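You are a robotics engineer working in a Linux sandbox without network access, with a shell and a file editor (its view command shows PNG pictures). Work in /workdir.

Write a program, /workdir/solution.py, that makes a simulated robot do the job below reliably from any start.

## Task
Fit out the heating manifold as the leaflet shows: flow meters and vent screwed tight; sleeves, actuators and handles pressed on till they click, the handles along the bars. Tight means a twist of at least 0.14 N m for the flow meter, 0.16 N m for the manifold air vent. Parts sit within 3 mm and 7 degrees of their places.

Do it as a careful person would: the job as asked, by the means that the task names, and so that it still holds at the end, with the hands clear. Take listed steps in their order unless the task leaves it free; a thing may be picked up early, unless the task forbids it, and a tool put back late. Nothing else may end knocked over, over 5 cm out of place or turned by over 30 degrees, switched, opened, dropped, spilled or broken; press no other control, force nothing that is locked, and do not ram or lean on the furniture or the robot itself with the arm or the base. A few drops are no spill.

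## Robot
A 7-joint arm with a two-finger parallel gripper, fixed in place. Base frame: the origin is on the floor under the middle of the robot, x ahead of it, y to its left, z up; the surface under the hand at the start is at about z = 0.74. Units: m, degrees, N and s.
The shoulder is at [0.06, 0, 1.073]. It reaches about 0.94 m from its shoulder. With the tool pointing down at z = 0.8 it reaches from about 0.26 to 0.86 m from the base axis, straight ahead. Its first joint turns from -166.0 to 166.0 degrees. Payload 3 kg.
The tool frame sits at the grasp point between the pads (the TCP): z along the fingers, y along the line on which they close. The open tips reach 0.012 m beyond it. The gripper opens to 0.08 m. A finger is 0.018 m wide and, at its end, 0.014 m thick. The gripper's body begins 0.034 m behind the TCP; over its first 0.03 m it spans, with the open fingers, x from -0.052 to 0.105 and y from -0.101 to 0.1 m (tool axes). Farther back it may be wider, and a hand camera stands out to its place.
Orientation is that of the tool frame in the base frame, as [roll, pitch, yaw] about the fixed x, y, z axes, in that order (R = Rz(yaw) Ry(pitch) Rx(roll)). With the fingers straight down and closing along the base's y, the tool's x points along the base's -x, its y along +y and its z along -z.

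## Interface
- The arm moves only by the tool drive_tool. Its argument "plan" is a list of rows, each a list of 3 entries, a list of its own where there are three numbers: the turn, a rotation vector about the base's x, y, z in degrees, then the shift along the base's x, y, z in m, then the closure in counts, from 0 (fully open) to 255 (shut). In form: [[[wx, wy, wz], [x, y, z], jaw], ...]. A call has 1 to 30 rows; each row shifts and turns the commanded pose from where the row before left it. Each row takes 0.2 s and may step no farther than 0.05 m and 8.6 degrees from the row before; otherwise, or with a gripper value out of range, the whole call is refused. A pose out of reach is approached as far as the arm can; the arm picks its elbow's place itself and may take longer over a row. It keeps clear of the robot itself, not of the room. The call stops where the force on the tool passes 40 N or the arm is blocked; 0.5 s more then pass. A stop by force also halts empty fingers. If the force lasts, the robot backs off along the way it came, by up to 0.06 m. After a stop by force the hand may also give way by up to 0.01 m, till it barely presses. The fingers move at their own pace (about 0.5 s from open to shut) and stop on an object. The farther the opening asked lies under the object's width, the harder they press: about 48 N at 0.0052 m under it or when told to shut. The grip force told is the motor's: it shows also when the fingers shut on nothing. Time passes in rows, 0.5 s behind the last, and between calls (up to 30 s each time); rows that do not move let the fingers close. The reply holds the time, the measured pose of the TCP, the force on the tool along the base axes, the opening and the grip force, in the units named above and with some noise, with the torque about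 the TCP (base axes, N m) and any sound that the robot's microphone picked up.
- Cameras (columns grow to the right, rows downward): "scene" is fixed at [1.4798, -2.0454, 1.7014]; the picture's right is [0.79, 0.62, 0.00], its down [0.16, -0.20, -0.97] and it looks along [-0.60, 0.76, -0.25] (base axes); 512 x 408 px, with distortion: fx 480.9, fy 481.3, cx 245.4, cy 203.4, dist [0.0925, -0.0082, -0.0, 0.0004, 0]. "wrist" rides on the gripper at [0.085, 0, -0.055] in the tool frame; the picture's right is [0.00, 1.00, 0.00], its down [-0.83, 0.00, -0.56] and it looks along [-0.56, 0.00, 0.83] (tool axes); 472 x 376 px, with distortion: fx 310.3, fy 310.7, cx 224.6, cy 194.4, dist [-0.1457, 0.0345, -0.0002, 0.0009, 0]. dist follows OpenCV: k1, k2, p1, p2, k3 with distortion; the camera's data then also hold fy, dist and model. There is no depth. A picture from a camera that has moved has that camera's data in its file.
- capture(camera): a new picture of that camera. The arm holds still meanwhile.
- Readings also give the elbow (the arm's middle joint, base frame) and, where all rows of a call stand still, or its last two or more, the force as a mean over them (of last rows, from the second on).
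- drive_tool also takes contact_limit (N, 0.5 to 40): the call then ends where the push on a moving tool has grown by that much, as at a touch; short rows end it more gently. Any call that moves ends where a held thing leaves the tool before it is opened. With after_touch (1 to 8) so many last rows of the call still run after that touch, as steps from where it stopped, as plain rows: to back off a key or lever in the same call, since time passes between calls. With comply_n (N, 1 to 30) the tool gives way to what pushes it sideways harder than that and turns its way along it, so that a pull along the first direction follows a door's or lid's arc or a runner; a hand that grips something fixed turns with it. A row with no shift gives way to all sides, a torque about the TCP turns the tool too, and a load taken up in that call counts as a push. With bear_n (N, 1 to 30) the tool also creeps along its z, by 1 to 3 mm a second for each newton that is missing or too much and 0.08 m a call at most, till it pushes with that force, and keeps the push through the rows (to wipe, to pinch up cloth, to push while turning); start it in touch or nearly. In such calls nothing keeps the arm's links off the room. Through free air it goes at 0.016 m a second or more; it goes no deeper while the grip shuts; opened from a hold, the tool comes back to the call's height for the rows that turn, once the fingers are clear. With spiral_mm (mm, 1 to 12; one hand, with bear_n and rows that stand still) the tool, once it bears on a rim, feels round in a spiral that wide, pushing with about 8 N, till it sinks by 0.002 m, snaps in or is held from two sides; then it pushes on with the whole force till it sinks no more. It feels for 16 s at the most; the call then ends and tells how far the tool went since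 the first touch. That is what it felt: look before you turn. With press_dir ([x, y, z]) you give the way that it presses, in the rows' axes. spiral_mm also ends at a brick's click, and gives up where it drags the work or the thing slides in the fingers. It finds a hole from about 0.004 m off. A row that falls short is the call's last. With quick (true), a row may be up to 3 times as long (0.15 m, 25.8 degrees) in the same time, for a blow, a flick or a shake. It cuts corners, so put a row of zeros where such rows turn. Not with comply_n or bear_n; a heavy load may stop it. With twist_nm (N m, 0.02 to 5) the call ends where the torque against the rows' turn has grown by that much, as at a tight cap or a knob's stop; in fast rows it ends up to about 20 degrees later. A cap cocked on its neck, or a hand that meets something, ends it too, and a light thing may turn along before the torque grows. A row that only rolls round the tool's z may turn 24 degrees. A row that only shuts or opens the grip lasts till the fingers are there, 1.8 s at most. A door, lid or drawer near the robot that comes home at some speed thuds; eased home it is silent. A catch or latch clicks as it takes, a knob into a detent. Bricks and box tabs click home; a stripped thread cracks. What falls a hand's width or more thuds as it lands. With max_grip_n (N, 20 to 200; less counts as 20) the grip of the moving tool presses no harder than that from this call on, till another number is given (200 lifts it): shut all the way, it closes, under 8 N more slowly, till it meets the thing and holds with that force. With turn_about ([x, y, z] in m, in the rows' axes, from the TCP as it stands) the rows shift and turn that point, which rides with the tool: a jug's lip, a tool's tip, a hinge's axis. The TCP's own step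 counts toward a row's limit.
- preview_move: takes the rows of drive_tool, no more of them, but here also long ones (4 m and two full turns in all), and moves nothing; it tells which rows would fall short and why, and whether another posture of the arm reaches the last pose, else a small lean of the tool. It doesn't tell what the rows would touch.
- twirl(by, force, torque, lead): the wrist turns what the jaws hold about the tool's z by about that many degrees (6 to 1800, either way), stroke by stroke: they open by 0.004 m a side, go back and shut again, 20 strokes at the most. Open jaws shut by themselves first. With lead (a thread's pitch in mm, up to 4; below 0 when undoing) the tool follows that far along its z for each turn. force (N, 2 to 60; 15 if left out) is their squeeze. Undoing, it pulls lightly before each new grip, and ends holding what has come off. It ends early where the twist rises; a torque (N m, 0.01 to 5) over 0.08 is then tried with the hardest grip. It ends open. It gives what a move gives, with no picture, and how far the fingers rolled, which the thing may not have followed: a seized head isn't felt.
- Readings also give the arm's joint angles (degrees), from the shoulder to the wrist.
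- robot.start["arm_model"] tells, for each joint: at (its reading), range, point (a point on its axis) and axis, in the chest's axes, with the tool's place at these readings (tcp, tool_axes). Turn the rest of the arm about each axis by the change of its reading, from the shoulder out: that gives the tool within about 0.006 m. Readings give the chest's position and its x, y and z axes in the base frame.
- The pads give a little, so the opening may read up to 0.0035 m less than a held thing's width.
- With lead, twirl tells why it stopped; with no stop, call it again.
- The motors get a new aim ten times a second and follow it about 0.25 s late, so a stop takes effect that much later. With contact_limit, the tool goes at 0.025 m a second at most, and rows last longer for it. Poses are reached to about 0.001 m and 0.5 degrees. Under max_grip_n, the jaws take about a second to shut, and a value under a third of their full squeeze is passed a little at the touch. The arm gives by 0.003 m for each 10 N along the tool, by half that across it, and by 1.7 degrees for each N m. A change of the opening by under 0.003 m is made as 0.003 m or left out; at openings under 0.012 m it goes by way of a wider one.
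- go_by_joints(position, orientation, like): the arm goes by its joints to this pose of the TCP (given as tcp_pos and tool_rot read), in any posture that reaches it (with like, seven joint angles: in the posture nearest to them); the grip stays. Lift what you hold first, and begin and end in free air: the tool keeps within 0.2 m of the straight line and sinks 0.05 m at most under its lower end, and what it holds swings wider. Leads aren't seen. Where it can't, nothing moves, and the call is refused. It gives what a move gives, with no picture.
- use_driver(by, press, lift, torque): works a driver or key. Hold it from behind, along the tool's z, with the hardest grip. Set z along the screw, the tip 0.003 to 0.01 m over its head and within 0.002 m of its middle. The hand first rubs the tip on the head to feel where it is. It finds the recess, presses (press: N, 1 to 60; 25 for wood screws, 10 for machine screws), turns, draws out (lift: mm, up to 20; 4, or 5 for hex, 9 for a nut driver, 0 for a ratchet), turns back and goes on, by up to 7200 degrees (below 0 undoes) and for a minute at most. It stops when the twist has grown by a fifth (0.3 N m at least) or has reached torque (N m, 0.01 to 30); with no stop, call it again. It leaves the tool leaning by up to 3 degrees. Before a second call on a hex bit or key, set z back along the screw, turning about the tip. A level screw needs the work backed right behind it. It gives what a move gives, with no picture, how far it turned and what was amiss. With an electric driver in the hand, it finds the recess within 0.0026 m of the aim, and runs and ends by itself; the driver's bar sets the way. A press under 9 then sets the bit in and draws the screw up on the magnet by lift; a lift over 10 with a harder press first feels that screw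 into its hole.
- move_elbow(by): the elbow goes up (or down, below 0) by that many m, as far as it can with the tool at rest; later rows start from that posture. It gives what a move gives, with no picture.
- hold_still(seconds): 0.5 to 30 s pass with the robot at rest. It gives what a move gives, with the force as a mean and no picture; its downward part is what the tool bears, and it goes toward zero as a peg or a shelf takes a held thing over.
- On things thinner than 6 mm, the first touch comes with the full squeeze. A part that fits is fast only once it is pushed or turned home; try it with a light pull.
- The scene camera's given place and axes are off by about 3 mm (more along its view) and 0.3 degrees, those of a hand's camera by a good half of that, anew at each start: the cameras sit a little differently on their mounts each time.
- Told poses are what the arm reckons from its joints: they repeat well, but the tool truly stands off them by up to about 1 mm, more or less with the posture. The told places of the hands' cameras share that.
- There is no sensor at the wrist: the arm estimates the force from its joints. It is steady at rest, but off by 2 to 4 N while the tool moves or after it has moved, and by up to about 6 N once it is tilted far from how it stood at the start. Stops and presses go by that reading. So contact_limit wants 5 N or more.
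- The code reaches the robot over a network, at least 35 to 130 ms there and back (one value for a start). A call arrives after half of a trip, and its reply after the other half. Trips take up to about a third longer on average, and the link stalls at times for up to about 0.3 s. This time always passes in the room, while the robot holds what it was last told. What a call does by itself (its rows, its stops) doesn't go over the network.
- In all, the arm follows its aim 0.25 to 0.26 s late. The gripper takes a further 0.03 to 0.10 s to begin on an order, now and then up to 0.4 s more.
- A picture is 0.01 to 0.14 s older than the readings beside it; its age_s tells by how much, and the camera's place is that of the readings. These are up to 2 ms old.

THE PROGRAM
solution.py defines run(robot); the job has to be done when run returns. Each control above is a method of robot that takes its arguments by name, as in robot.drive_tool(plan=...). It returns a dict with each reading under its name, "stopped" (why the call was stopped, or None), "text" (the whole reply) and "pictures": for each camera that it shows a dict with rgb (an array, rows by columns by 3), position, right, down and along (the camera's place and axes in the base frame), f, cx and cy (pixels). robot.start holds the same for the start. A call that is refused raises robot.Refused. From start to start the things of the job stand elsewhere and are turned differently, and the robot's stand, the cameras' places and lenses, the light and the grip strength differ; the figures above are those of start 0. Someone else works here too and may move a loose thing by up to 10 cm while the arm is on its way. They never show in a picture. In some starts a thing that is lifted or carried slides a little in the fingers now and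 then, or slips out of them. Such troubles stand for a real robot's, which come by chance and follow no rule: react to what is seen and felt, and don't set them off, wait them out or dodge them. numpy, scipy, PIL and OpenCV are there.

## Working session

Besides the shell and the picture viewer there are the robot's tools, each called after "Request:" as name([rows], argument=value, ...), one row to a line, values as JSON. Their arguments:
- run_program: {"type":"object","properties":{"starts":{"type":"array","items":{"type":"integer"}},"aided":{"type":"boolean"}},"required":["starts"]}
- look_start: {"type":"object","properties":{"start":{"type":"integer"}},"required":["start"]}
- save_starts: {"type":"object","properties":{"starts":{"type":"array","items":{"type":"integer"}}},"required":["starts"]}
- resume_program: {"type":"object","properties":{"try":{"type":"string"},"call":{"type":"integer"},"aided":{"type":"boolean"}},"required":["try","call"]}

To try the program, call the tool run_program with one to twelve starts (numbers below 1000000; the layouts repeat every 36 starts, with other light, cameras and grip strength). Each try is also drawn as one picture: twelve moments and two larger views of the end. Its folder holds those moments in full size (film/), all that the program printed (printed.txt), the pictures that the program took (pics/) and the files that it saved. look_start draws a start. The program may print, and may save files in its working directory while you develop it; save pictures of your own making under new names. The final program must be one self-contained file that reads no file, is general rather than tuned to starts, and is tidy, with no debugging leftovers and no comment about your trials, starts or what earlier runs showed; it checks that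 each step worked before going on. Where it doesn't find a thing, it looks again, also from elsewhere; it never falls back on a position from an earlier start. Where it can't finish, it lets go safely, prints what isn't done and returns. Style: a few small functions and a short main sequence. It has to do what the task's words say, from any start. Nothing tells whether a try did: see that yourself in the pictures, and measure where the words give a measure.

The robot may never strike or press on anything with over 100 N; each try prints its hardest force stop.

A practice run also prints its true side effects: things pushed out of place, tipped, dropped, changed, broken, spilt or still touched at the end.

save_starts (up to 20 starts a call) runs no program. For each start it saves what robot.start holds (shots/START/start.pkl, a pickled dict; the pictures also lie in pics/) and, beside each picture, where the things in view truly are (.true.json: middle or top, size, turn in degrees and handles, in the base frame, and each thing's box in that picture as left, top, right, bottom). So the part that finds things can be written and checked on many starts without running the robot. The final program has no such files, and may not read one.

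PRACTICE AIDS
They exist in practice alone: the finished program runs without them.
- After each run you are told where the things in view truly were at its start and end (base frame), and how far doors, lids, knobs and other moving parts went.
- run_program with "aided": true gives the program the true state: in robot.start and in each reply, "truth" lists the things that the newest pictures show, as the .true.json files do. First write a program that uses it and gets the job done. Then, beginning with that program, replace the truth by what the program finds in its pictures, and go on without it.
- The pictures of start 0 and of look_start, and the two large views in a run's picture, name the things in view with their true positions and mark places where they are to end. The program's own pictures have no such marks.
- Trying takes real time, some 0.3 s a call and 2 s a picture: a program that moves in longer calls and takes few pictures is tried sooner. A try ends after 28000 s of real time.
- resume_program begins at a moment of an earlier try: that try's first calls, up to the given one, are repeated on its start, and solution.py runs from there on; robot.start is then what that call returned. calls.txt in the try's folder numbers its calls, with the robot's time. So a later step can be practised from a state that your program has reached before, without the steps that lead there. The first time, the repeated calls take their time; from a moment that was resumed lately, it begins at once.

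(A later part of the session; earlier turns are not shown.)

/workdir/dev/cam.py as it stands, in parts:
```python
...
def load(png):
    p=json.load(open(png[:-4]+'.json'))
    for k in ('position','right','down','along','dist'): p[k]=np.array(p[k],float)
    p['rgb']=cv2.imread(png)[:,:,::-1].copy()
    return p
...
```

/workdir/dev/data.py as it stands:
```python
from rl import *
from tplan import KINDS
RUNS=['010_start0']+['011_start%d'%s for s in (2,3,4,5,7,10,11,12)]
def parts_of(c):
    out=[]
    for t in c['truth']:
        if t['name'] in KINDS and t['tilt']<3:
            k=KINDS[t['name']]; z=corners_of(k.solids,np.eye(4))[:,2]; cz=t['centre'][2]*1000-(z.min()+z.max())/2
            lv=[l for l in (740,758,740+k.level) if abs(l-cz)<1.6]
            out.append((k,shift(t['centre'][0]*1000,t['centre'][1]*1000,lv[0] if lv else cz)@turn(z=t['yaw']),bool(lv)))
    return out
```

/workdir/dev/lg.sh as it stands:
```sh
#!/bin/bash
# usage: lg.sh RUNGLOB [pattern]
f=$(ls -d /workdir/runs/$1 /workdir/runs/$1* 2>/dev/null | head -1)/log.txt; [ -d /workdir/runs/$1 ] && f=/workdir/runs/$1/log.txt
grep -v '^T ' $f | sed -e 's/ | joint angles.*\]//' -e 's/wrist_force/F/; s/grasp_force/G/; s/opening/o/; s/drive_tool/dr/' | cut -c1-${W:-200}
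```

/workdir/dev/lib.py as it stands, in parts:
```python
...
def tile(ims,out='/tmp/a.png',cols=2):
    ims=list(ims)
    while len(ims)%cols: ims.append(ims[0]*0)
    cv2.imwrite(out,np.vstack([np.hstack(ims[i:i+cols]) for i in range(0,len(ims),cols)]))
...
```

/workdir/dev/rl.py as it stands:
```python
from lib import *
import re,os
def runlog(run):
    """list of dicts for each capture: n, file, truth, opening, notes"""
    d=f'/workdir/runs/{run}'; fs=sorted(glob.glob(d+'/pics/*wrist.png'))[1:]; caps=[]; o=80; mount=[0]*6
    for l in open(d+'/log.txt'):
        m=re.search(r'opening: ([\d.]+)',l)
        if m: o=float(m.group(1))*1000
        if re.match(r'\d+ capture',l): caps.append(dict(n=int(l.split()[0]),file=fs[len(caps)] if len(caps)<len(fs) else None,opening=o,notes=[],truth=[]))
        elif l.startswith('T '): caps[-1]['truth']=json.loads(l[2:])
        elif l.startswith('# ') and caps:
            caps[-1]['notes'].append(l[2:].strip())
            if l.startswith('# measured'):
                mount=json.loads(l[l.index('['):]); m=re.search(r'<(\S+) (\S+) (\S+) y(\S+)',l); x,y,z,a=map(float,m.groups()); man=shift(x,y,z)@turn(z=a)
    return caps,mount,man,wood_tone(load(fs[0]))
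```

Request:
run_program(starts=[4,16,8,9], aided=true)

```text
start 4: the program ran to its end; ended at 1436 s after 546 calls; force stops 1, the hardest at 40 N; side effects: none; picture: runs/016_start4/film.png
truly, at the start (base frame, m): valve actuator middle [0.715, 0.293, 0.767], turned -16.0 degrees; locking sleeve middle [0.638, 0.154, 0.755], turned -29.0 degrees; valve actuator middle [0.784, 0.355, 0.767], turned -68.0 degrees; locking sleeve middle [0.718, 0.194, 0.755], turned -41.0 degrees; valve actuator middle [0.842, 0.24, 0.767], turned -54.0 degrees; locking sleeve middle [0.766, 0.12, 0.755], turned -18.0 degrees; red butterfly handle middle [0.528, 0.209, 0.751], turned -15.0 degrees; blue butterfly handle middle [0.632, 0.057, 0.751], turned -25.0 degrees; drilled parts board middle [0.196, 0.554, 0.749], turned -37.0 degrees
truly, at the end (base frame, m): red thermometer middle [0.425, 0.399, 0.831], turned -30.0 degrees; blue thermometer middle [0.499, 0.473, 0.831], turned -15.0 degrees; valve actuator middle [0.539, 0.433, 0.848], turned -112.0 degrees; red butterfly handle middle [0.38, 0.444, 0.835], turned 135.0 degrees; blue butterfly handle middle [0.454, 0.518, 0.835], turned 134.0 degrees; drilled parts board middle [0.196, 0.554, 0.749], turned -37.0 degrees; manifold leaflet middle [0.414, 0.783, 0.873], turned -42.0 degrees
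Looking again, as stopped in row 11: the held thing left the tool; the commanded pose is now the measured one.
Looking again, as stopped in row 4: the held thing left the tool; the commanded pose is now the measured one.
Looking again, as the valve insert is not where it was seen.
The valve insert has shifted between the pads.
The red handle has shifted between the pads.
The manifold is fitted out.
real 4461 s

start 16: the program ran to its end; ended at 1283 s after 505 calls; force stops 0; side effects: hm actuator0 on the floor; picture: runs/016_start16/film.png
truly, at the start (base frame, m): valve insert middle [0.188, 0.6, 0.761], turned -17.0 degrees; valve insert middle [0.253, 0.58, 0.761], turned 0.0 degrees; valve insert middle [0.318, 0.56, 0.761], turned 17.0 degrees; red thermometer middle [0.227, 0.73, 0.757], turned -17.0 degrees; blue thermometer middle [0.292, 0.71, 0.757], turned -17.0 degrees; valve actuator middle [0.736, 0.438, 0.767], turned -48.0 degrees; flow meter middle [0.207, 0.665, 0.777], turned -17.0 degrees; locking sleeve middle [0.594, 0.242, 0.755], turned -79.0 degrees; valve actuator middle [0.786, 0.359, 0.767], turned -20.0 degrees; flow meter middle [0.272, 0.645, 0.777], turned -17.0 degrees; locking sleeve middle [0.639, 0.322, 0.755], turned -28.0 degrees; valve actuator middle [0.814, 0.238, 0.767], turned -25.0 degrees; flow meter middle [0.337, 0.625, 0.777], turned -17.0 degrees; locking sleeve middle [0.637, 0.195, 0.755], turned -16.0 degrees; manifold air vent middle [0.357, 0.69, 0.778], turned -17.0 degrees; red butterfly handle middle [0.436, 0.243, 0.751], turned -50.0 degrees
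truly, at the end (base frame, m): red thermometer middle [0.227, 0.73, 0.757], turned -17.0 degrees; blue thermometer middle [0.292, 0.71, 0.757], turned -17.0 degrees; flow meter middle [0.433, 0.391, 0.851], turned -2.0 degrees; locking sleeve middle [0.472, 0.352, 0.835], turned -23.0 degrees; valve actuator middle [0.507, 0.465, 0.848], turned -94.0 degrees; flow meter middle [0.472, 0.352, 0.851], turned 4.0 degrees; locking sleeve middle [0.395, 0.43, 0.835], turned -33.0 degrees; valve actuator middle [0.546, 0.426, 0.848], turned 51.0 degrees; flow meter middle [0.395, 0.43, 0.851], turned -11.0 degrees; locking sleeve middle [0.433, 0.391, 0.835], turned 60.0 degrees; manifold air vent middle [0.513, 0.311, 0.853], turned 14.0 degrees; red butterfly handle middle [0.436, 0.243, 0.751], turned -50.0 degrees; blue butterfly handle middle [0.599, 0.086, 0.751], turned -82.0 degrees; drilled parts board middle [0.272, 0.645, 0.749], turned -17.0 degrees
Looking again, as the actuator is not where it was seen.
Looking again, as stopped in row 6: the held thing left the tool; the commanded pose is now the measured one.
Looking again, as there is no room to take the actuator.
Looking again, as there is no room to take the actuator.
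Looking again, as there is no room to take the actuator.
Looking again, as there is no room to take the actuator.
Traceback (most recent call last):
  File "solution.py", line 1271, in fit_out
    part, seat = choose(bench)
                 ~~~~~~^^^^^^^
  File "solution.py", line 1252, in choose
    raise Mishap(f'there is no room to take the {goal.kind.name}')
<run_path>.Mishap: there is no room to take the actuator

During handling of the above exception, another exception occurred:

Traceback (most recent call last):
  File "solution.py", line 1346, in run
    try: _run(_Proxy(robot))
         ~~~~^^^^^^^^^^^^^^^
  File "solution.py", line 1288, in run
    fit_out(bench)
    ~~~~~~~^^^^^^^
  File "solution.py", line 1276, in fit_out
    note('MISHAP', trouble)  #DEV
    ~~~~^^^^^^^^^^^^^^^^^^^
  File "solution.py", line 1321, in note
    if _STATE['mishaps'] > _LIMIT: raise RuntimeError('too many mishaps')
                                   ^^^^^^^^^^^^^^^^^^^^^^^^^^^^^^^^^^^^^^
RuntimeError: too many mishaps
real 3896 s

start 8: the program ran to its end; ended at 1060 s after 398 calls; force stops 0; side effects: none; picture: runs/016_start8/film.png
truly, at the start (base frame, m): valve insert middle [0.202, 0.683, 0.761], turned -70.0 degrees; valve insert middle [0.225, 0.619, 0.761], turned -53.0 degrees; valve insert middle [0.248, 0.555, 0.761], turned -36.0 degrees; red thermometer middle [0.33, 0.728, 0.757], turned -70.0 degrees; valve actuator middle [0.744, 0.301, 0.767], turned -30.0 degrees; flow meter middle [0.266, 0.705, 0.777], turned -70.0 degrees; locking sleeve middle [0.694, 0.257, 0.755], turned -71.0 degrees; valve actuator middle [0.815, 0.359, 0.767], turned -75.0 degrees; flow meter middle [0.289, 0.641, 0.777], turned -70.0 degrees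; locking sleeve middle [0.759, 0.174, 0.755], turned -17.0 degrees; valve actuator middle [0.843, 0.23, 0.767], turned -28.0 degrees; flow meter middle [0.312, 0.577, 0.777], turned -70.0 degrees; locking sleeve middle [0.72, -0.002, 0.755], turned -46.0 degrees; manifold air vent middle [0.376, 0.6, 0.778], turned -70.0 degrees; red butterfly handle middle [0.528, 0.146, 0.751], turned -23.0 degrees; blue butterfly handle middle [0.643, 0.133, 0.751], turned -14.0 degrees
truly, at the end (base frame, m): red thermometer middle [0.425, 0.399, 0.831], turned -58.0 degrees; blue thermometer middle [0.498, 0.473, 0.831], turned -45.0 degrees; valve actuator middle [0.617, 0.355, 0.848], turned 59.0 degrees; flow meter middle [0.504, 0.32, 0.851], turned -56.0 degrees; locking sleeve middle [0.465, 0.359, 0.835], turned 82.0 degrees; valve actuator middle [0.578, 0.394, 0.848], turned -108.0 degrees; flow meter middle [0.543, 0.281, 0.851], turned -57.0 degrees; locking sleeve middle [0.504, 0.32, 0.835], turned 62.0 degrees; valve actuator middle [0.539, 0.433, 0.848], turned -87.0 degrees; flow meter middle [0.465, 0.359, 0.851], turned -71.0 degrees; locking sleeve middle [0.543, 0.281, 0.835], turned 37.0 degrees; manifold air vent middle [0.584, 0.24, 0.853], turned -30.0 degrees; red butterfly handle middle [0.38, 0.444, 0.835], turned 135.0 degrees; blue butterfly handle middle [0.454, 0.518, 0.835], turned 136.0 degrees; drilled parts board middle [0.289, 0.641, 0.749], turned -70.0 degrees; manifold leaflet middle [0.606, 0.739, 0.873], turned -35.0 degrees
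The manifold is fitted out.
real 3281 s

start 9: the program ran to its end; ended at 1183 s after 467 calls; force stops 0; side effects: none; picture: runs/016_start9/film.png
truly, at the start (base frame, m): valve insert middle [0.573, 0.3, 0.761], turned -78.0 degrees; valve insert middle [0.587, 0.234, 0.761], turned -61.0 degrees; valve insert middle [0.602, 0.167, 0.761], turned -44.0 degrees; red thermometer middle [0.706, 0.329, 0.757], turned -78.0 degrees; blue thermometer middle [0.72, 0.263, 0.757], turned -78.0 degrees; valve actuator middle [0.817, -0.276, 0.767], turned -62.0 degrees; flow meter middle [0.639, 0.315, 0.777], turned -78.0 degrees; locking sleeve middle [0.705, -0.28, 0.755], turned -63.0 degrees; valve actuator middle [0.82, -0.409, 0.767], turned -62.0 degrees; flow meter middle [0.654, 0.248, 0.777], turned -78.0 degrees; locking sleeve middle [0.645, -0.297, 0.755], turned -92.0 degrees; valve actuator middle [0.734, -0.394, 0.767], turned -96.0 degrees; flow meter middle [0.668, 0.182, 0.777], turned -78.0 degrees; locking sleeve middle [0.56, -0.494, 0.755], turned -53.0 degrees; manifold air vent middle [0.735, 0.196, 0.778], turned -78.0 degrees; red butterfly handle middle [0.505, -0.215, 0.751], turned -112.0 degrees
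truly, at the end (base frame, m): red thermometer middle [0.583, -0.018, 0.831], turned -61.0 degrees; blue thermometer middle [0.687, -0.018, 0.831], turned -59.0 degrees; valve actuator middle [0.687, -0.075, 0.848], turned -135.0 degrees; locking sleeve middle [0.583, -0.075, 0.835], turned -39.0 degrees; valve actuator middle [0.687, -0.185, 0.848], turned -56.0 degrees; locking sleeve middle [0.583, -0.13, 0.835], turned -109.0 degrees; valve actuator middle [0.687, -0.13, 0.848], turned -19.0 degrees; locking sleeve middle [0.583, -0.185, 0.835], turned 31.0 degrees; manifold air vent middle [0.583, -0.243, 0.853], turned -40.0 degrees; red butterfly handle middle [0.583, 0.045, 0.835], turned 90.0 degrees; blue butterfly handle middle [0.687, 0.045, 0.835], turned -89.0 degrees; drilled parts board middle [0.654, 0.248, 0.749], turned -78.0 degrees; manifold leaflet middle [0.892, 0.24, 0.873], turned -90.0 degrees
Looking again, as something is in the way of the sleeve.
The sleeve has shifted between the pads.
Looking again, as the actuator is not where it was seen.
The manifold is fitted out.
real 3622 s
```

```bash
cd /workdir; f(){ W=${3:-190} dev/lg.sh $1 | grep -v "^# identify.*0.00 .*0.00" | grep -B$2 -A2 -m${4:-9} MISHAP; }; W=190 dev/lg.sh 016_start16 | grep -n "MISHAP" ; W=200 dev/lg.sh 016_start16 | grep -B22 -m1 "MISHAP" ; echo ......; W=200 dev/lg.sh 016_start16 | grep -B22 -A8 "MISHAP stopped"
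```

```text
395:# MISHAP the actuator is not where it was seen
487:# MISHAP stopped in row 6: the held thing left the tool; the commanded pose is now the measured one
572:# MISHAP there is no room to take the actuator
657:# MISHAP there is no room to take the actuator
739:# MISHAP there is no room to take the actuator
825:# MISHAP there is no room to take the actuator
844:    note('MISHAP', trouble)  #DEV
247 dr {'plan': 19} t=709.3 p=[546.6, 424.4, 919.8] r=[-179.9, -0.1, -38.5] F: [-1.6, -0.3, -1.5] | o: 0.0409 | G: 40.2
248 capture
# held 0.52 <546.2 424.6 885.1 y75.1 l0.3> before 0.52 slid 0.50 lean 0.33 | err [0.1, -0.6, 0.1] yaw 51.0 tilt 0
# seat 0.63 <0.1 -0.0 0.1 y-0.0 l0.0>
249 dr {'plan': 2} t=711.2 p=[545.9, 423.6, 885.1] r=[-179.9, -0.1, -38.6] F: [-1.2, 0.0, 0.1] | o: 0.0409 | G: 40.2
250 dr {'plan': 1} t=711.9 p=[545.8, 424.9, 885.6] r=[179.6, -0.1, -39.1] F: [-0.5, -0.7, -0.8] | o: 0.0409 | G: 39.9
251 dr {'plan': 1} t=712.7 p=[546.5, 424.1, 885.5] r=[-179.9, 0.4, -38.5] F: [-1.4, -0.7, -0.8] | o: 0.0409 | G: 40.0
252 dr {'plan': 1} t=713.4 p=[545.7, 423.6, 885.6] r=[-179.9, -0.1, -38.5] F: [-1.4, -1.2, -1.0] | o: 0.0409 | G: 40.5
253 dr {'plan': 9, 'contact_limit': 7} t=716.0 p=[545.9, 424.6, 856.4] r=[-179.9, -0.1, -39.0] F: [-2.0, -0.5, 1.0] | o: 0.0409 | G: 39.8 | stopped in row 9: the force on the tool changed by as much a
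# gap 1.84 [-0.09, 0.4, 1.84]
254 dr {'plan': 14, 'bear_n': 30, 'press_dir': [0, 0, -1]} t=719.3 p=[546.0, 424.5, 854.9] r=[-180.0, -0.1, -39.1] F: [-11.0, -9.1, 29.3] | mean force: [-9.9, -8.09, 26.46] | o: 0.0409 | G: 40.2 | hea
255 dr {'plan': 1} t=720.9 p=[546.0, 424.5, 854.8] r=[-180.0, -0.1, -39.1] F: [-2.0, -0.5, 0.7] | mean force: [-1.99, -0.6, 0.75] | o: 0.052 | G: 0.0
256 dr {'plan': 1} t=721.6 p=[545.6, 424.6, 865.5] r=[-180.0, -0.1, -39.1] F: [-1.5, -0.8, -0.1] | o: 0.052 | G: 0.1
257 dr {'plan': 1} t=722.4 p=[546.1, 425.2, 878.9] r=[-180.0, -0.1, -39.1] F: [-0.9, -0.2, -0.4] | o: 0.052 | G: 0.1
258 dr {'plan': 2} t=723.4 p=[546.2, 424.8, 924.9] r=[-180.0, -0.1, -39.1] F: [-0.6, -0.3, -1.1] | o: 0.08 | G: 0.0
# plan actuator 92.33 <736.2 435.7 775.1 y-155.0 l170> -10.00 59
259 dr {'plan': 11} t=733.0 p=[736.4, 435.4, 970.2] r=[-179.8, -9.8, 25.2] F: [-0.2, 1.2, 0.2] | o: 0.0591 | G: 0.0
260 go_by_joints {'position': [0.7361833511736336, 0.4356786389000606, 0.97], 'orientation': [180.0, -10.000000000000014, 25.016725609350676], 'like': [33.07414756425523, 49.374267436016616, 0.0, 61.1
261 dr {'plan': 3} t=735.2 p=[736.1, 436.6, 840.3] r=[179.7, -10.2, 25.0] F: [0.1, -0.8, 0.9] | o: 0.0591 | G: 0.2
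262 capture
# identify actuator 0:0.76 90:0.59 179:0.64 0:0.42 <737.4 453.8 740.1 y0.0 l0.0> | err [3.4, -24.2, 0.1] yaw -48.0 tilt 0
# exposure 1
# MISHAP the actuator is not where it was seen
......
# held 0.65 <234.1 400.6 780.5 y-80.7 l0.7> before 0.65 slid 0.83 lean 0.53 | err [0.1, -0.8, 0.4] yaw -127.0 tilt 1
305 dr {'plan': 2} t=885.6 p=[232.4, 401.9, 795.1] r=[-179.9, -20.1, -44.9] F: [-0.4, 1.1, 0.3] | o: 0.0405 | G: 40.0
306 dr {'plan': 1} t=886.3 p=[233.2, 402.4, 794.8] r=[-180.0, -20.1, -45.4] F: [-0.9, 0.6, 0.5] | o: 0.0405 | G: 40.2
307 dr {'plan': 1} t=887.1 p=[233.8, 401.6, 795.6] r=[180.0, -20.1, -44.9] F: [-1.1, 1.4, 0.2] | o: 0.0405 | G: 39.7
308 dr {'plan': 1} t=887.8 p=[232.3, 401.5, 795.4] r=[180.0, -20.1, -44.9] F: [-1.0, 1.6, 0.0] | o: 0.0405 | G: 40.0
309 dr {'plan': 6, 'contact_limit': 7} t=889.8 p=[233.4, 402.8, 775.3] r=[179.9, -19.7, -44.9] F: [-1.2, 0.3, 1.6] | o: 0.0405 | G: 39.6 | stopped in row 6: the force on the tool changed by as much as
310 dr {'plan': 1} t=890.5 p=[233.5, 402.8, 775.3] r=[179.9, -19.7, -44.9] F: [-0.7, 0.3, 1.0] | mean force: [-0.79, 0.3, 1.04] | o: 0.0515 | G: 0.2
311 dr {'plan': 3} t=891.6 p=[233.4, 402.0, 795.2] r=[179.9, -19.6, -44.8] F: [-1.3, -0.4, 0.8] | o: 0.0515 | G: 0.0
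312 dr {'plan': 2} t=892.6 p=[233.5, 402.9, 840.6] r=[179.9, -19.6, -44.8] F: [0.3, 0.3, -1.3] | o: 0.0515 | G: 0.1
# plan actuator 2.35 <233.6 402.6 775.1 y115.0 l180> 0.00 59
313 dr {'plan': 7} t=894.9 p=[233.7, 402.7, 969.9] r=[179.9, -0.4, -65.2] F: [-0.8, 1.9, -0.6] | o: 0.0584 | G: 0.0
314 go_by_joints {'position': [0.23361256886301682, 0.40256899282029684, 0.97], 'orientation': [180.0, 0.0, -64.98327439064931], 'like': [66.67131601686324, -10.048765403199328, 0.0, 146.5121955886682
315 dr {'plan': 3} t=897.6 p=[234.1, 402.5, 839.6] r=[179.9, -0.4, -65.0] F: [-0.9, 0.2, 0.9] | o: 0.0584 | G: 0.1
316 capture
# identify actuator 0:2.09 90:0.89 179:1.17 0:2.12 <233.9 401.5 740.1 y-81.5 l0.0> | err [-0.1, -1.5, 0.1] yaw -127.0 tilt 0
# exposure 1
# plan actuator 2.71 <233.9 401.5 775.1 y115.0 l180> 0.00 59
317 dr {'plan': 2} t=899.9 p=[234.1, 401.4, 820.4] r=[-179.9, 0.3, -65.1] F: [-1.1, 0.6, -0.3] | o: 0.0584 | G: 0.1
318 dr {'plan': 12, 'contact_limit': 7} t=902.9 p=[233.8, 401.7, 774.4] r=[179.8, -0.2, -64.8] F: [-0.9, -0.8, -0.7] | o: 0.0584 | G: 0.1
319 dr {'plan': 1, 'max_grip_n': 45} t=904.3 p=[234.0, 401.5, 774.3] r=[179.8, -0.2, -64.8] F: [-1.3, -0.6, -0.4] | mean force: [-1.28, -0.68, -0.35] | o: 0.0407 | G: 40.2
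320 dr {'plan': 3} t=905.5 p=[233.7, 402.3, 795.2] r=[179.8, -0.2, -64.8] F: [-0.2, -0.4, -1.9] | o: 0.0407 | G: 39.5
321 dr {'plan': 16} t=907.0 p=[294.2, 427.2, 878.6] r=[179.7, -0.1, -59.4] F: [-2.2, 0.4, -0.8] | o: 0.0 | G: 31.0 | stopped in row 6: the held thing left the tool; the commanded pose is now the measu
# MISHAP stopped in row 6: the held thing left the tool; the commanded pose is now the measured one
322 dr {'plan': 1} t=908.0 p=[294.5, 427.3, 878.4] r=[179.7, -0.1, -59.4] F: [-2.0, 0.1, -0.2] | mean force: [-2.03, 0.12, -0.23] | o: 0.011 | G: 0.1
323 dr {'plan': 5} t=909.5 p=[294.2, 427.1, 970.7] r=[179.8, 0.0, -59.4] F: [-1.4, 0.0, -0.5] | o: 0.011 | G: 0.0
324 dr {'plan': 6} t=911.9 p=[464.8, 504.9, 969.1] r=[179.8, -9.9, -45.0] F: [-0.1, -0.9, -0.2] | o: 0.08 | G: 0.0 | heard: thud, thud, thud, thud
325 dr {'plan': 1} t=912.7 p=[465.0, 505.7, 934.2] r=[-179.9, -10.4, -45.1] F: [-1.0, 0.4, 0.7] | o: 0.08 | G: 0.0
326 capture
# on seat actuator -0.26 -0.29 -0.29
327 dr {'plan': 10} t=915.7 p=[148.2, 666.5, 1066.1] r=[179.8, -34.2, 0.3] F: [0.4, 1.0, 1.1] | o: 0.08 | G: 0.0
328 dr {'plan': 1} t=916.4 p=[147.7, 666.9, 1066.5] r=[180.0, -34.0, 0.1] F: [-0.1, 1.0, 1.3] | o: 0.08 | G: 0.0
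```

View /workdir/runs/016_start16/film.png

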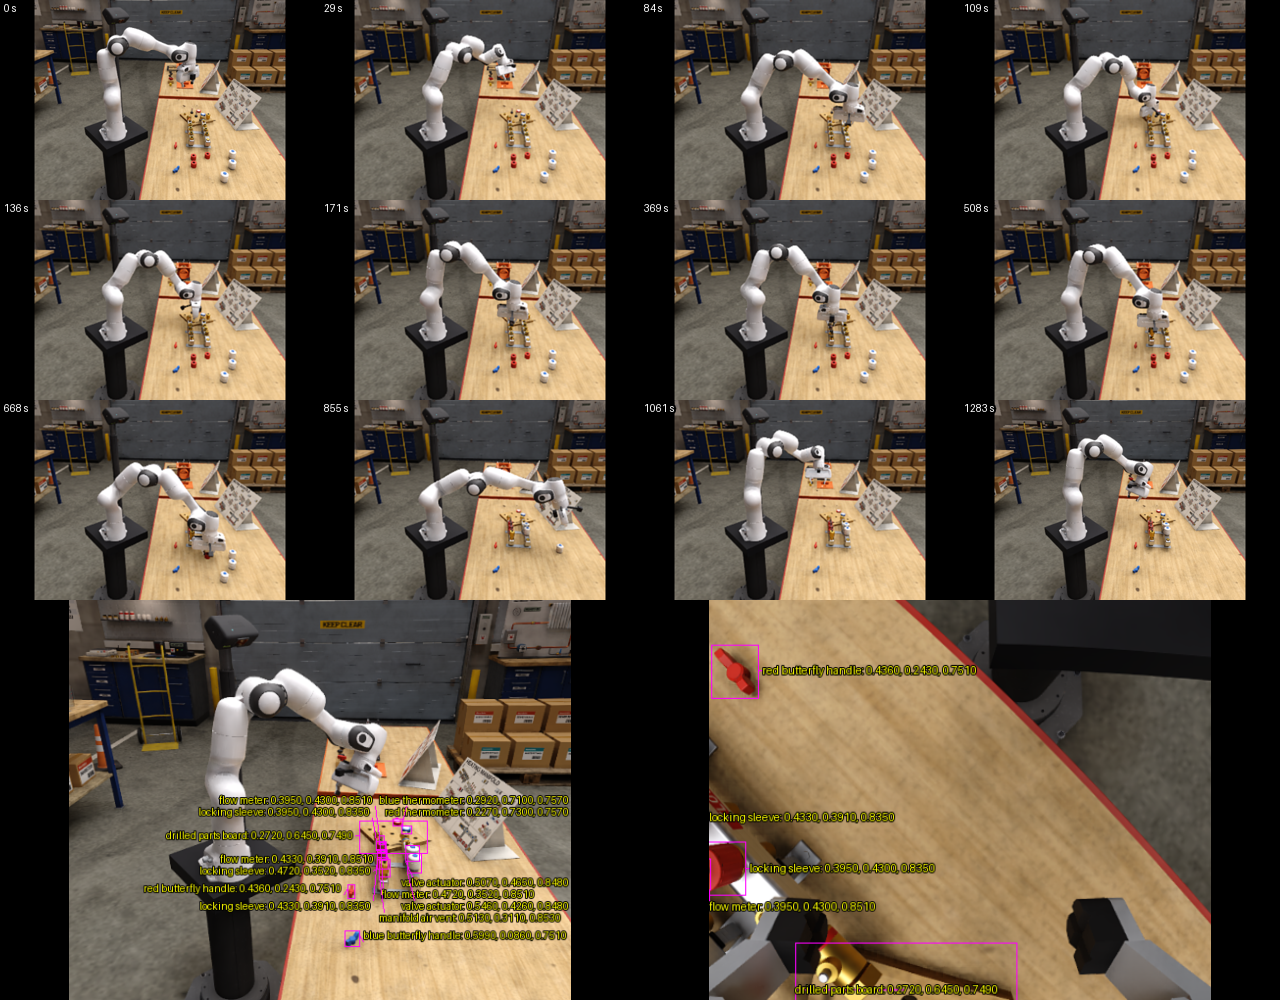

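```bash
cd /workdir; W=185 dev/lg.sh 016_start4 | grep -v "^# identify.*0.00 .*0.00" | awk '/MISHAP|RETRY|shifted|^# plan|exposure|left the|max_grip|heard|^# held/' | sed -e 's/r=\[[^]]*\] F: \[[^]]*\]//; s/| mean force[^|]*//' | cut -c1-150 | head -120 | grep -n "" | awk -F: '$1<=200' | cut -d: -f2- | grep -v "heard: snap" | head -90
```

```text
# plan red handle 423.04 <526.2 207.0 758.8 y75.4 l160> 20.00 74
# exposure 1
# plan red handle 423.70 <527.5 206.4 758.8 y75.1 l160> 20.00 74
34 dr {'plan': 1, 'max_grip_n': 45} t=78.8 p=[527.9, 206.1, 758.2]  | o: 0.0554 | G: 48.1
# held 0.65 <409.5 226.4 779.4 y-134.7 l2.3> before 0.67 slid 1.92 lean 2.40 | err [-0.1, 0.1, 0.2] yaw 45.0 tilt 1
# plan valve insert 5.72 <209.4 458.4 773.0 y60.1 l180> 0.00 38
# exposure 1
# plan valve insert 5.85 <209.4 458.5 773.0 y57.6 l180> 0.00 38
50 dr {'plan': 1, 'max_grip_n': 45} t=106.5 p=[209.7, 459.4, 772.9]  | o: 0.0195 | G: 47.6
52 dr {'plan': 21} t=110.3 p=[392.3, 411.3, 882.8]  | o: 0.0 | G: 35.8 | heard: thud | stopped in row 11: the held thing left the tool; the co
# MISHAP stopped in row 11: the held thing left the tool; the commanded pose is now the measured one
# plan valve insert 6.55 <103.8 540.8 773.0 y-156.2 l180> 0.00 38
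# exposure 1
# plan valve insert 6.46 <100.7 540.3 773.0 y-157.8 l180> 0.00 38
93 dr {'plan': 1, 'max_grip_n': 45} t=204.6 p=[101.5, 540.3, 772.9]  | o: 0.0195 | G: 47.7
# held 0.57 <616.6 353.1 887.8 y-105.0 l0.7> before 0.57 slid 1.40 lean 0.51 | err [0.6, -1.0, 0.7] yaw -104.0 tilt 1
# plan valve insert 6.85 <154.1 499.3 773.0 y40.3 l180> 0.00 38
# exposure 1
# plan valve insert 6.86 <154.8 499.6 773.0 y40.0 l180> 0.00 38
111 dr {'plan': 1, 'max_grip_n': 45} t=234.3 p=[154.6, 499.7, 773.0]  | o: 0.0195 | G: 48.4
# held 0.59 <577.6 392.9 885.8 y74.7 l1.4> before 0.58 slid 1.10 lean 1.66 | err [0.7, -1.2, 0.7] yaw 75.0 tilt 1
# plan valve insert 48.19 <338.0 384.7 771.2 y55.1 l180> 0.00 32
# exposure 1
# plan valve insert 884.16 <335.4 381.2 759.2 y70.0 l160> 20.00 38
132 dr {'plan': 1, 'max_grip_n': 45} t=266.8 p=[334.2, 381.2, 759.4]  | o: 0.0215 | G: 47.9
134 dr {'plan': 13} t=272.6 p=[335.4, 377.1, 845.6]  | o: 0.0 | G: 36.9 | stopped in row 4: the held thing left the tool; the commanded pose i
# MISHAP stopped in row 4: the held thing left the tool; the commanded pose is now the measured one
# plan valve insert 2419.82 <331.9 413.3 759.2 y50.5 l160> 20.00 53
# exposure 1
# plan valve insert 2402.22 <331.4 416.3 759.2 y-124.9 l160> -20.00 47
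183 dr {'plan': 1, 'max_grip_n': 45} t=395.1 p=[331.5, 416.2, 758.8]  | o: 0.0238 | G: 47.9
# plan valve insert 518.98 <318.3 230.3 758.6 y157.7 l150> 30.00 32
# exposure 1
# MISHAP the valve insert is not where it was seen
# plan valve insert 498.05 <333.9 198.1 758.6 y179.9 l150> 30.00 38
# exposure 1
# plan valve insert 506.24 <332.2 198.7 758.6 y-177.2 l150> 30.00 38
236 dr {'plan': 1, 'max_grip_n': 45} t=529.0 p=[331.5, 198.9, 758.8]  | o: 0.0218 | G: 48.8
# held 0.73 <461.7 174.6 791.8 y-134.7 l4.0> before 0.55 slid 4.17 lean 0.83 | err [-0.5, -0.2, -1.3] yaw 105.0 tilt 5
# held 0.74 <463.3 171.7 795.4 y-134.6 l4.8> before 0.74 slid 0.16 lean 0.09 | err [0.1, -0.1, -0.7] yaw 105.0 tilt 6
# plan valve insert 3.54 <463.5 172.6 770.2 y45.4 l180> 0.00 38
# exposure 1
# plan valve insert 3.45 <464.7 171.1 770.2 y46.9 l180> 0.00 38
254 dr {'plan': 1, 'max_grip_n': 45} t=564.0 p=[464.4, 170.9, 771.2]  | o: 0.0195 | G: 48.0
# held 0.60 <537.1 433.0 887.4 y-45.0 l1.1> before 0.32 slid 1.91 lean 1.11 | err [0.1, -0.0, 0.3] yaw -166.0 tilt 0
# plan flow meter 3.13 <139.7 594.8 787.0 y125.1 l180> 0.00 32
# exposure 1
# plan flow meter 4.36 <142.0 594.4 787.0 y125.1 l180> 0.00 32
271 dr {'plan': 1, 'max_grip_n': 45} t=590.6 p=[142.5, 594.6, 787.6]  | o: 0.014 | G: 48.1
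# held 0.62 <541.7 282.7 882.3 y-14.9 l3.3> before 0.58 slid 3.57 lean 3.21 | err [-2.1, 1.4, -1.8] yaw -27.0 tilt 0
# plan flow meter 3.00 <249.7 513.4 787.0 y115.1 l180> 0.00 32
# exposure 1
# plan flow meter 5.12 <250.4 512.6 787.0 y115.1 l180> 0.00 32
297 dr {'plan': 1, 'max_grip_n': 45} t=718.0 p=[250.6, 513.3, 787.4]  | o: 0.014 | G: 47.8
# held 0.63 <502.0 321.7 882.1 y-30.2 l3.0> before 0.61 slid 3.43 lean 2.78 | err [-1.5, 1.5, -2.0] yaw -25.0 tilt 0
# plan flow meter 3.53 <195.2 554.0 787.0 y125.1 l180> 0.00 32
# exposure 1
# plan flow meter 4.45 <196.3 553.5 787.0 y125.1 l180> 0.00 32
317 dr {'plan': 1, 'max_grip_n': 45} t=834.8 p=[196.0, 553.1, 787.1]  | o: 0.0129 | G: 48.7
# held 0.66 <464.2 359.1 883.2 y-29.9 l0.8> before 0.67 slid 1.89 lean 0.41 | err [-1.1, 0.1, -0.8] yaw -23.0 tilt 0
# plan air vent 4.25 <290.3 567.9 788.0 y115.1 l180> 0.00 52
# exposure 1
# plan air vent 5.36 <291.4 567.0 788.0 y115.1 l180> 0.00 52
337 dr {'plan': 1, 'max_grip_n': 45} t=950.4 p=[291.4, 567.0, 788.0]  | o: 0.0339 | G: 48.3
# held 0.43 <583.5 240.4 884.0 y-30.1 l0.7> before 0.40 slid 0.64 lean 0.82 | err [0.4, -0.8, 0.2] yaw -24.0 tilt 1
# plan sleeve 3.49 <765.9 119.9 772.1 y55.1 l180> 0.00 52
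# exposure 1
# plan sleeve 4.97 <766.4 119.5 772.1 y55.1 l180> 0.00 52
365 dr {'plan': 1, 'max_grip_n': 45} t=1088.1 p=[766.5, 119.9, 771.0]  | o: 0.032 | G: 48.1
# held 0.79 <541.3 282.0 895.5 y90.1 l0.7> before 0.79 slid 1.55 lean 0.66 | err [-0.6, -0.1, -0.6] yaw 65.0 tilt 0
# plan sleeve 4.27 <717.7 194.2 772.1 y65.1 l180> 0.00 52
# exposure 1
# plan sleeve 4.69 <717.9 193.3 772.1 y65.1 l180> 0.00 52
382 dr {'plan': 1, 'max_grip_n': 45} t=1118.0 p=[717.8, 193.2, 771.6]  | o: 0.032 | G: 47.7
# held 0.81 <503.1 321.2 894.2 y75.1 l0.7> before 0.80 slid 1.69 lean 0.42 | err [-0.7, 0.1, 0.0] yaw 28.0 tilt 0
# plan sleeve 5.48 <637.3 153.1 772.1 y75.1 l180> 0.00 52
# exposure 1
# plan sleeve 3.72 <638.2 152.9 772.1 y75.1 l180> 0.00 52
401 dr {'plan': 1, 'max_grip_n': 45} t=1148.6 p=[638.3, 152.9, 772.0]  | o: 0.032 | G: 48.2
# held 0.79 <464.5 360.2 895.2 y44.9 l0.4> before 0.78 slid 1.53 lean 0.43 | err [-0.5, 0.1, 0.0] yaw 22.0 tilt 0
# plan actuator 5.62 <713.9 293.0 775.1 y15.1 l180> 0.00 59
# exposure 1
# plan actuator 7.14 <714.3 293.0 775.1 y15.1 l180> 0.00 59
417 dr {'plan': 1, 'max_grip_n': 45} t=1185.8 p=[714.7, 292.5, 775.2]  | o: 0.0406 | G: 48.2
# held 0.45 <615.5 355.1 883.6 y120.2 l0.9> before 0.44 slid 1.22 lean 0.97 | err [-0.2, -1.1, -0.4] yaw 103.0 tilt 0
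# plan actuator 92.24 <782.2 355.0 775.1 y-154.9 l170> -10.00 59
# exposure 1
# plan actuator 93.80 <783.8 354.6 775.1 y-154.9 l170> -10.00 59
434 dr {'plan': 1, 'max_grip_n': 45} t=1232.4 p=[784.1, 354.9, 774.7]  | o: 0.041 | G: 48.3
# held 0.58 <577.3 393.1 885.3 y-75.0 l1.2> before 0.55 slid 1.15 lean 1.07 | err [0.6, -0.4, 0.2] yaw -141.0 tilt 0
```

```bash
cd /workdir; W=200 dev/lg.sh 016_start9 | grep -B14 -A3 "MISHAP"; W=200 dev/lg.sh 016_start9 | grep "^# held" | awk '$(NF-11)>3' | head
```

```text
250 dr {'plan': 1} t=761.7 p=[582.9, -129.9, 877.0] r=[-180.0, -0.3, -96.9] F: [-1.1, 0.9, -0.8] | o: 0.0429 | G: 0.0
251 dr {'plan': 2} t=762.6 p=[582.5, -129.8, 921.6] r=[179.9, -0.3, -96.9] F: [-0.9, 0.1, 0.1] | o: 0.0799 | G: 0.2
# plan sleeve 103.61 <705.8 -279.8 773.1 y-49.9 l170> -10.00 46
252 dr {'plan': 27} t=770.8 p=[703.1, -320.2, 971.3] r=[-179.6, -34.1, 84.7] F: [0.2, 0.5, -0.6] | o: 0.0459 | G: 0.1
253 dr {'plan': 2} t=771.7 p=[702.7, -318.5, 881.5] r=[179.7, -34.2, 85.2] F: [0.8, 0.8, 0.2] | o: 0.0459 | G: 0.1
254 capture
# identify sleeve 0:2.11 89:1.16 179:1.46 0:2.11 <705.3 -280.4 740.1 y-8.4 l0.0> | err [0.3, -0.4, -0.1] yaw -63.0 tilt 0
# exposure 1
# plan sleeve 71.53 <707.8 -283.5 772.1 y-49.9 l180> 0.00 41
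255 dr {'plan': 10} t=775.3 p=[707.3, -283.2, 969.0] r=[-179.9, -0.1, 130.4] F: [-1.2, 0.8, -0.6] | o: 0.0459 | G: 0.1
256 go_by_joints {'position': [0.7078352905333848, -0.28345225800823975, 0.97], 'orientation': [180.0, 0.0, 130.0582018827775], 'like': [-23.631182938305837, 33.5122198881402, 0.0, 85.47413308135049, 
257 dr {'plan': 3} t=777.9 p=[708.0, -283.4, 836.6] r=[179.8, 0.1, 129.9] F: [-1.2, 1.8, -3.0] | o: 0.0459 | G: 0.0
258 dr {'plan': 2} t=778.8 p=[708.0, -283.5, 817.2] r=[179.8, 0.1, 129.9] F: [-1.0, 1.7, 0.3] | o: 0.0411 | G: 0.0
259 dr {'plan': 12, 'contact_limit': 7} t=781.8 p=[708.0, -284.2, 778.8] r=[-179.9, -0.3, 129.9] F: [-0.3, 1.3, -0.8] | o: 0.0411 | G: 0.0 | stopped in row 12: the force on the tool changed by as much
# MISHAP something is in the way of the sleeve
260 dr {'plan': 1} t=782.7 p=[708.0, -284.2, 778.8] r=[-179.9, -0.3, 129.9] F: [-0.3, 1.5, -1.1] | mean force: [-0.28, 1.46, -1.15] | o: 0.0522 | G: 0.1
261 dr {'plan': 10} t=785.3 p=[707.5, -283.2, 970.3] r=[-179.8, -0.3, 129.9] F: [-1.3, -1.0, -1.9] | o: 0.0522 | G: 0.0
262 dr {'plan': 20} t=790.1 p=[581.8, -71.2, 970.2] r=[-179.9, -9.9, -89.7] F: [-0.7, 0.3, -0.6] | o: 0.0799 | G: 0.1
--
309 dr {'plan': 12, 'contact_limit': 7} t=895.2 p=[583.0, -75.1, 854.2] r=[180.0, 0.1, -93.3] F: [-1.6, 1.0, 1.7] | o: 0.0326 | G: 38.2 | stopped in row 12: the force on the tool changed by as much as
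# gap 1.86 [0.13, 0.19, 1.86]
310 dr {'plan': 14, 'bear_n': 30, 'press_dir': [0, 0, -1]} t=898.7 p=[583.1, -74.6, 852.8] r=[-179.3, -0.1, -93.2] F: [-10.8, 6.1, 31.2] | mean force: [-9.6, 5.1, 27.38] | o: 0.0326 | G: 38.1 | heard:
311 dr {'plan': 1} t=900.5 p=[583.0, -74.6, 852.7] r=[-179.3, -0.1, -93.2] F: [-0.4, 2.1, 0.4] | mean force: [-0.59, 2.19, 0.77] | o: 0.0437 | G: 0.0
312 dr {'plan': 1} t=901.2 p=[582.5, -75.5, 864.7] r=[-179.7, -0.1, -93.2] F: [-2.2, 0.2, -0.2] | o: 0.0437 | G: 0.1
313 dr {'plan': 1} t=902.0 p=[582.3, -73.9, 876.8] r=[-179.8, 0.0, -93.2] F: [0.0, 0.7, -2.2] | o: 0.0437 | G: 0.1
314 dr {'plan': 2} t=902.9 p=[582.7, -74.0, 922.2] r=[-179.7, 0.0, -93.3] F: [-2.1, 0.2, -1.0] | o: 0.0795 | G: 0.0
# plan actuator 3.25 <450.6 18.3 775.1 y50.1 l180> 0.00 59
315 dr {'plan': 7} t=907.8 p=[450.1, 18.5, 969.8] r=[-179.5, -0.1, -130.0] F: [-0.5, -1.2, -2.6] | o: 0.0585 | G: 0.1
316 go_by_joints {'position': [0.4506166135350275, 0.018312281040423588, 0.97], 'orientation': [-180.0, 0.0, -129.9417981172225], 'like': [2.68408650558518, -18.321460270229537, 0.0, 154.8498280592626
317 dr {'plan': 3} t=910.2 p=[450.8, 18.2, 839.9] r=[179.6, 0.0, -130.3] F: [0.1, -0.1, 0.1] | o: 0.0585 | G: 0.0
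318 capture
# identify actuator 0:-0.03 90:0.45 179:-0.07 0:-0.20 <464.5 30.2 760.5 y149.1 l90> | err [32.0, 48.9, -7.5] yaw -101.0 tilt 0
# exposure 1
# MISHAP the actuator is not where it was seen
319 dr {'plan': 1} t=912.5 p=[450.5, 18.1, 840.2] r=[179.7, 0.0, -130.3] F: [-0.1, 0.0, -0.7] | mean force: [-0.17, -0.01, -0.62] | o: 0.0696 | G: 0.1
320 dr {'plan': 7} t=914.5 p=[449.8, 18.2, 970.0] r=[179.7, 0.0, -130.3] F: [0.1, 2.4, -1.0] | o: 0.0696 | G: 0.1
321 dr {'plan': 8} t=916.9 p=[688.4, -181.0, 970.0] r=[179.6, -9.6, -89.6] F: [-1.5, 1.9, -0.7] | o: 0.0795 | G: 0.0
# held 0.50 <583.2 -182.3 881.8 y-74.9 l3.0> before 0.48 slid 4.09 lean 3.15 | err [0.4, 3.7, -2.2] yaw -64.0 tilt 0
# held 0.63 <584.1 -59.4 894.4 y129.5 l34> before 0.20 slid 16.02 lean 33.80 | err [-0.3, -1.7, -3.3] yaw 64.0 tilt 51
# held 0.55 <583.4 44.6 825.9 y90.2 l2.3> before 0.57 slid 3.13 lean 2.52 | err [0.5, 0.1, 0.7] yaw 90.0 tilt 0
```

```bash
cd /workdir; W=175 dev/lg.sh 016_start9 | awk '$1==259,$1==310' | grep -v "^# identify.*err \[.*[0-9][0-9]\.[0-9]" | grep -v -E "^# identify (actuator|red|blue)" | sed -e 's/| mean force[^|]*//'; cd dev; python3 - <<'E'
from data import *
caps,mount,man,wood=runlog('016_start9'); ims=[]
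for c in caps:
    if 253<c['n']<310 and len(ims)<12:
        im=load(c['file'])['rgb'][:,:,::-1].copy(); cv2.putText(im,'%d o%.1f'%(c['n'],c['opening']),(2,14),0,0.5,(0,255,0),1); ims.append(im)
tile(ims,cols=4)
E
```

```text
259 dr {'plan': 12, 'contact_limit': 7} t=781.8 p=[708.0, -284.2, 778.8] r=[-179.9, -0.3, 129.9] F: [-0.3, 1.3, -0.8] | o: 0.0411 | G: 0.0 | stopped in row 12: the force on th
# MISHAP something is in the way of the sleeve
260 dr {'plan': 1} t=782.7 p=[708.0, -284.2, 778.8] r=[-179.9, -0.3, 129.9] F: [-0.3, 1.5, -1.1] | o: 0.0522 | G: 0.1
261 dr {'plan': 10} t=785.3 p=[707.5, -283.2, 970.3] r=[-179.8, -0.3, 129.9] F: [-1.3, -1.0, -1.9] | o: 0.0522 | G: 0.0
262 dr {'plan': 20} t=790.1 p=[581.8, -71.2, 970.2] r=[-179.9, -9.9, -89.7] F: [-0.7, 0.3, -0.6] | o: 0.0799 | G: 0.1
263 dr {'plan': 2} t=791.1 p=[583.2, -70.3, 921.0] r=[-179.9, -9.9, -89.9] F: [-0.5, 2.4, -1.8] | o: 0.0799 | G: 0.1
264 capture
# on seat sleeve 0.74 0.93 0.96
265 dr {'plan': 11} t=794.2 p=[605.1, 278.4, 1066.7] r=[179.9, -34.2, -90.4] F: [-1.6, -0.5, -1.8] | o: 0.0799 | G: 0.0
266 go_by_joints {'position': [0.6046930302940912, 0.2792194021959758, 1.0667171095771857], 'orientation': [180.0, -34.199999999999974, -89.94179811722252], 'like': [36.060924
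267 dr {'plan': 1} t=796.6 p=[604.8, 279.3, 1067.2] r=[179.9, -34.3, -90.0] F: [-1.2, 1.5, -2.1] | o: 0.0799 | G: 0.1
268 capture
269 dr {'plan': 14} t=806.3 p=[634.7, -289.2, 1067.2] r=[-179.7, -34.3, -89.7] F: [-2.9, 0.1, -1.2] | o: 0.0799 | G: 0.0
270 dr {'plan': 1} t=807.9 p=[635.3, -291.6, 1066.1] r=[179.7, -34.2, -89.9] F: [-0.5, 0.0, -2.2] | o: 0.0799 | G: 0.1
271 capture
272 dr {'plan': 7} t=821.4 p=[505.0, -90.6, 1067.0] r=[-179.6, -34.0, -90.0] F: [-1.3, 0.8, -0.1] | o: 0.0799 | G: 0.0
273 dr {'plan': 1} t=822.4 p=[505.2, -90.7, 1066.4] r=[179.7, -34.2, -90.1] F: [-1.1, -0.8, -1.9] | o: 0.0799 | G: 0.0
274 capture
# plan sleeve 72.43 <709.3 -283.4 772.1 y-49.9 l180> 0.00 41
275 dr {'plan': 26} t=832.2 p=[702.9, -319.7, 969.7] r=[-179.4, -33.9, 84.6] F: [1.0, 1.4, -1.0] | o: 0.0451 | G: 0.1
276 go_by_joints {'position': [0.7033937052389446, -0.3191388063502702, 0.97], 'orientation': [180.0, -33.999999999999986, 85.0582018827775], 'like': [-34.442572139617496, 49.
277 dr {'plan': 2} t=834.8 p=[703.5, -318.7, 882.2] r=[-179.9, -34.0, 85.0] F: [0.4, 1.1, -1.8] | o: 0.0451 | G: 0.0
278 capture
# exposure 1
# plan sleeve 103.25 <705.3 -280.1 773.1 y-49.9 l170> -10.00 46
279 dr {'plan': 9} t=839.0 p=[705.0, -280.6, 969.5] r=[180.0, -10.2, 130.2] F: [-0.9, -0.6, -1.6] | o: 0.0451 | G: 0.0
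280 dr {'plan': 3} t=840.2 p=[706.2, -279.7, 839.4] r=[179.9, -10.0, 130.1] F: [1.2, -0.8, 0.0] | o: 0.0451 | G: 0.1
281 dr {'plan': 2} t=841.3 p=[704.3, -280.7, 817.0] r=[179.9, -10.0, 130.1] F: [1.6, 0.8, -1.8] | o: 0.0451 | G: 0.0
282 dr {'plan': 1} t=842.0 p=[705.4, -279.5, 818.0] r=[179.9, -10.0, 130.1] F: [0.8, -0.3, -0.3] | o: 0.0451 | G: 0.0
283 dr {'plan': 1} t=842.8 p=[705.3, -280.5, 818.1] r=[179.9, -10.0, 130.1] F: [1.3, 0.6, -0.9] | o: 0.0451 | G: 0.0
284 dr {'plan': 12, 'contact_limit': 7} t=845.7 p=[705.7, -280.4, 772.8] r=[179.9, -10.0, 130.1] F: [-0.5, 3.7, -0.3] | o: 0.0451 | G: 0.1
285 dr {'plan': 1, 'max_grip_n': 45} t=846.7 p=[705.6, -280.2, 772.7] r=[-179.8, -9.7, 130.0] F: [-0.3, 3.2, -0.1] | o: 0.0318 | G: 38.2
286 dr {'plan': 3} t=848.0 p=[704.5, -280.1, 785.5] r=[-179.4, -10.0, 129.7] F: [5.3, 0.0, -15.0] | o: 0.0318 | G: 37.9
287 dr {'plan': 24} t=853.4 p=[584.0, -74.7, 935.5] r=[179.7, -10.1, -92.2] F: [-0.3, -0.2, -1.1] | o: 0.0318 | G: 38.1
288 dr {'plan': 2} t=854.4 p=[583.0, -74.8, 970.4] r=[179.9, -10.1, -92.6] F: [-0.6, 0.7, 0.7] | o: 0.0318 | G: 38.0
289 dr {'plan': 1} t=855.1 p=[583.4, -75.1, 926.9] r=[-179.9, -9.6, -92.6] F: [-0.4, 1.1, 0.4] | o: 0.0318 | G: 38.2
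290 capture
# held 0.63 <584.1 -59.4 894.4 y129.5 l34> before 0.20 slid 16.02 lean 33.80 | err [-0.3, -1.7, -3.3] yaw 64.0 tilt 51
291 dr {'plan': 30} t=866.1 p=[450.9, -210.3, 816.1] r=[179.8, -44.0, 90.5] F: [-0.1, 3.0, -1.4] | o: 0.0318 | G: 38.2
292 capture
# held 0.63 <450.9 -203.8 781.2 y-42.1 l0.8> before 0.58 slid 1.41 lean 0.56 | err [-0.1, 3.0, -0.9] yaw -106.0 tilt 17
293 dr {'plan': 2} t=867.5 p=[450.2, -210.9, 796.1] r=[179.8, -43.4, 89.9] F: [0.6, 0.9, 0.9] | o: 0.0318 | G: 38.1
294 dr {'plan': 6, 'contact_limit': 7} t=869.4 p=[449.5, -210.2, 777.9] r=[179.9, -44.0, 89.9] F: [0.9, -0.4, -1.3] | o: 0.0318 | G: 38.1 | stopped in row 6: the force on the 
295 dr {'plan': 1} t=870.4 p=[449.5, -210.1, 777.9] r=[179.9, -44.0, 89.9] F: [1.0, -0.3, -1.4] | o: 0.0429 | G: 0.1
296 dr {'plan': 3} t=871.5 p=[449.7, -210.1, 797.9] r=[179.9, -44.0, 90.0] F: [1.4, 1.2, -0.9] | o: 0.0429 | G: 0.1
297 dr {'plan': 2} t=872.5 p=[449.2, -209.2, 843.3] r=[179.9, -44.0, 89.9] F: [1.1, 0.7, -1.9] | o: 0.0429 | G: 0.1
# plan sleeve 3.44 <449.5 -204.9 772.1 y20.1 l180> 0.00 52
298 dr {'plan': 19} t=877.2 p=[449.5, -205.3, 969.7] r=[-179.5, -0.3, -159.6] F: [-1.3, 1.0, -1.0] | o: 0.0522 | G: 0.0
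299 dr {'plan': 3} t=878.3 p=[449.8, -204.7, 837.3] r=[179.9, 0.2, -160.1] F: [-1.3, 1.7, 1.9] | o: 0.0522 | G: 0.0
300 capture
# exposure 1
# plan sleeve 4.86 <450.0 -213.4 773.1 y20.1 l180> 0.00 52
301 dr {'plan': 2} t=880.4 p=[450.0, -213.7, 818.4] r=[179.9, 0.2, -160.2] F: [-2.0, 0.2, -0.2] | o: 0.0522 | G: 0.0
302 dr {'plan': 12, 'contact_limit': 7} t=883.4 p=[450.3, -214.0, 772.5] r=[179.9, 0.1, -159.7] F: [-2.1, 1.2, -0.1] | o: 0.0522 | G: 0.0
303 dr {'plan': 1, 'max_grip_n': 45} t=884.8 p=[450.2, -213.2, 773.2] r=[180.0, -0.4, -159.6] F: [-1.4, 0.8, 2.8] | o: 0.0326 | G: 37.6
304 dr {'plan': 3} t=886.0 p=[450.1, -213.2, 792.8] r=[179.9, -0.5, -159.6] F: [-2.1, 0.9, -1.0] | o: 0.0326 | G: 37.6
305 dr {'plan': 15} t=889.6 p=[582.8, -74.8, 927.0] r=[180.0, 0.6, -93.8] F: [-0.6, -0.5, 0.2] | o: 0.0326 | G: 37.4
306 capture
# held 0.77 <582.6 -73.7 894.0 y14.7 l0.6> before 0.77 slid 1.03 lean 0.33 | err [0.7, 1.1, -0.2] yaw -40.0 tilt 1
# seat 0.57 <0.1 -0.2 -0.0 y-0.0 l0.0>
307 dr {'plan': 2} t=891.3 p=[583.3, -76.0, 894.3] r=[180.0, 0.1, -93.3] F: [-0.5, -0.6, -1.0] | o: 0.0326 | G: 38.2
308 dr {'plan': 1} t=892.1 p=[583.2, -75.0, 894.3] r=[180.0, 0.1, -93.3] F: [-1.4, -1.2, -0.3] | o: 0.0326 | G: 38.8
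309 dr {'plan': 12, 'contact_limit': 7} t=895.2 p=[583.0, -75.1, 854.2] r=[180.0, 0.1, -93.3] F: [-1.6, 1.0, 1.7] | o: 0.0326 | G: 38.2 | stopped in row 12: the force on the t
# gap 1.86 [0.13, 0.19, 1.86]
310 dr {'plan': 14, 'bear_n': 30, 'press_dir': [0, 0, -1]} t=898.7 p=[583.1, -74.6, 852.8] r=[-179.3, -0.1, -93.2] F: [-10.8, 6.1, 31.2] | o: 
```

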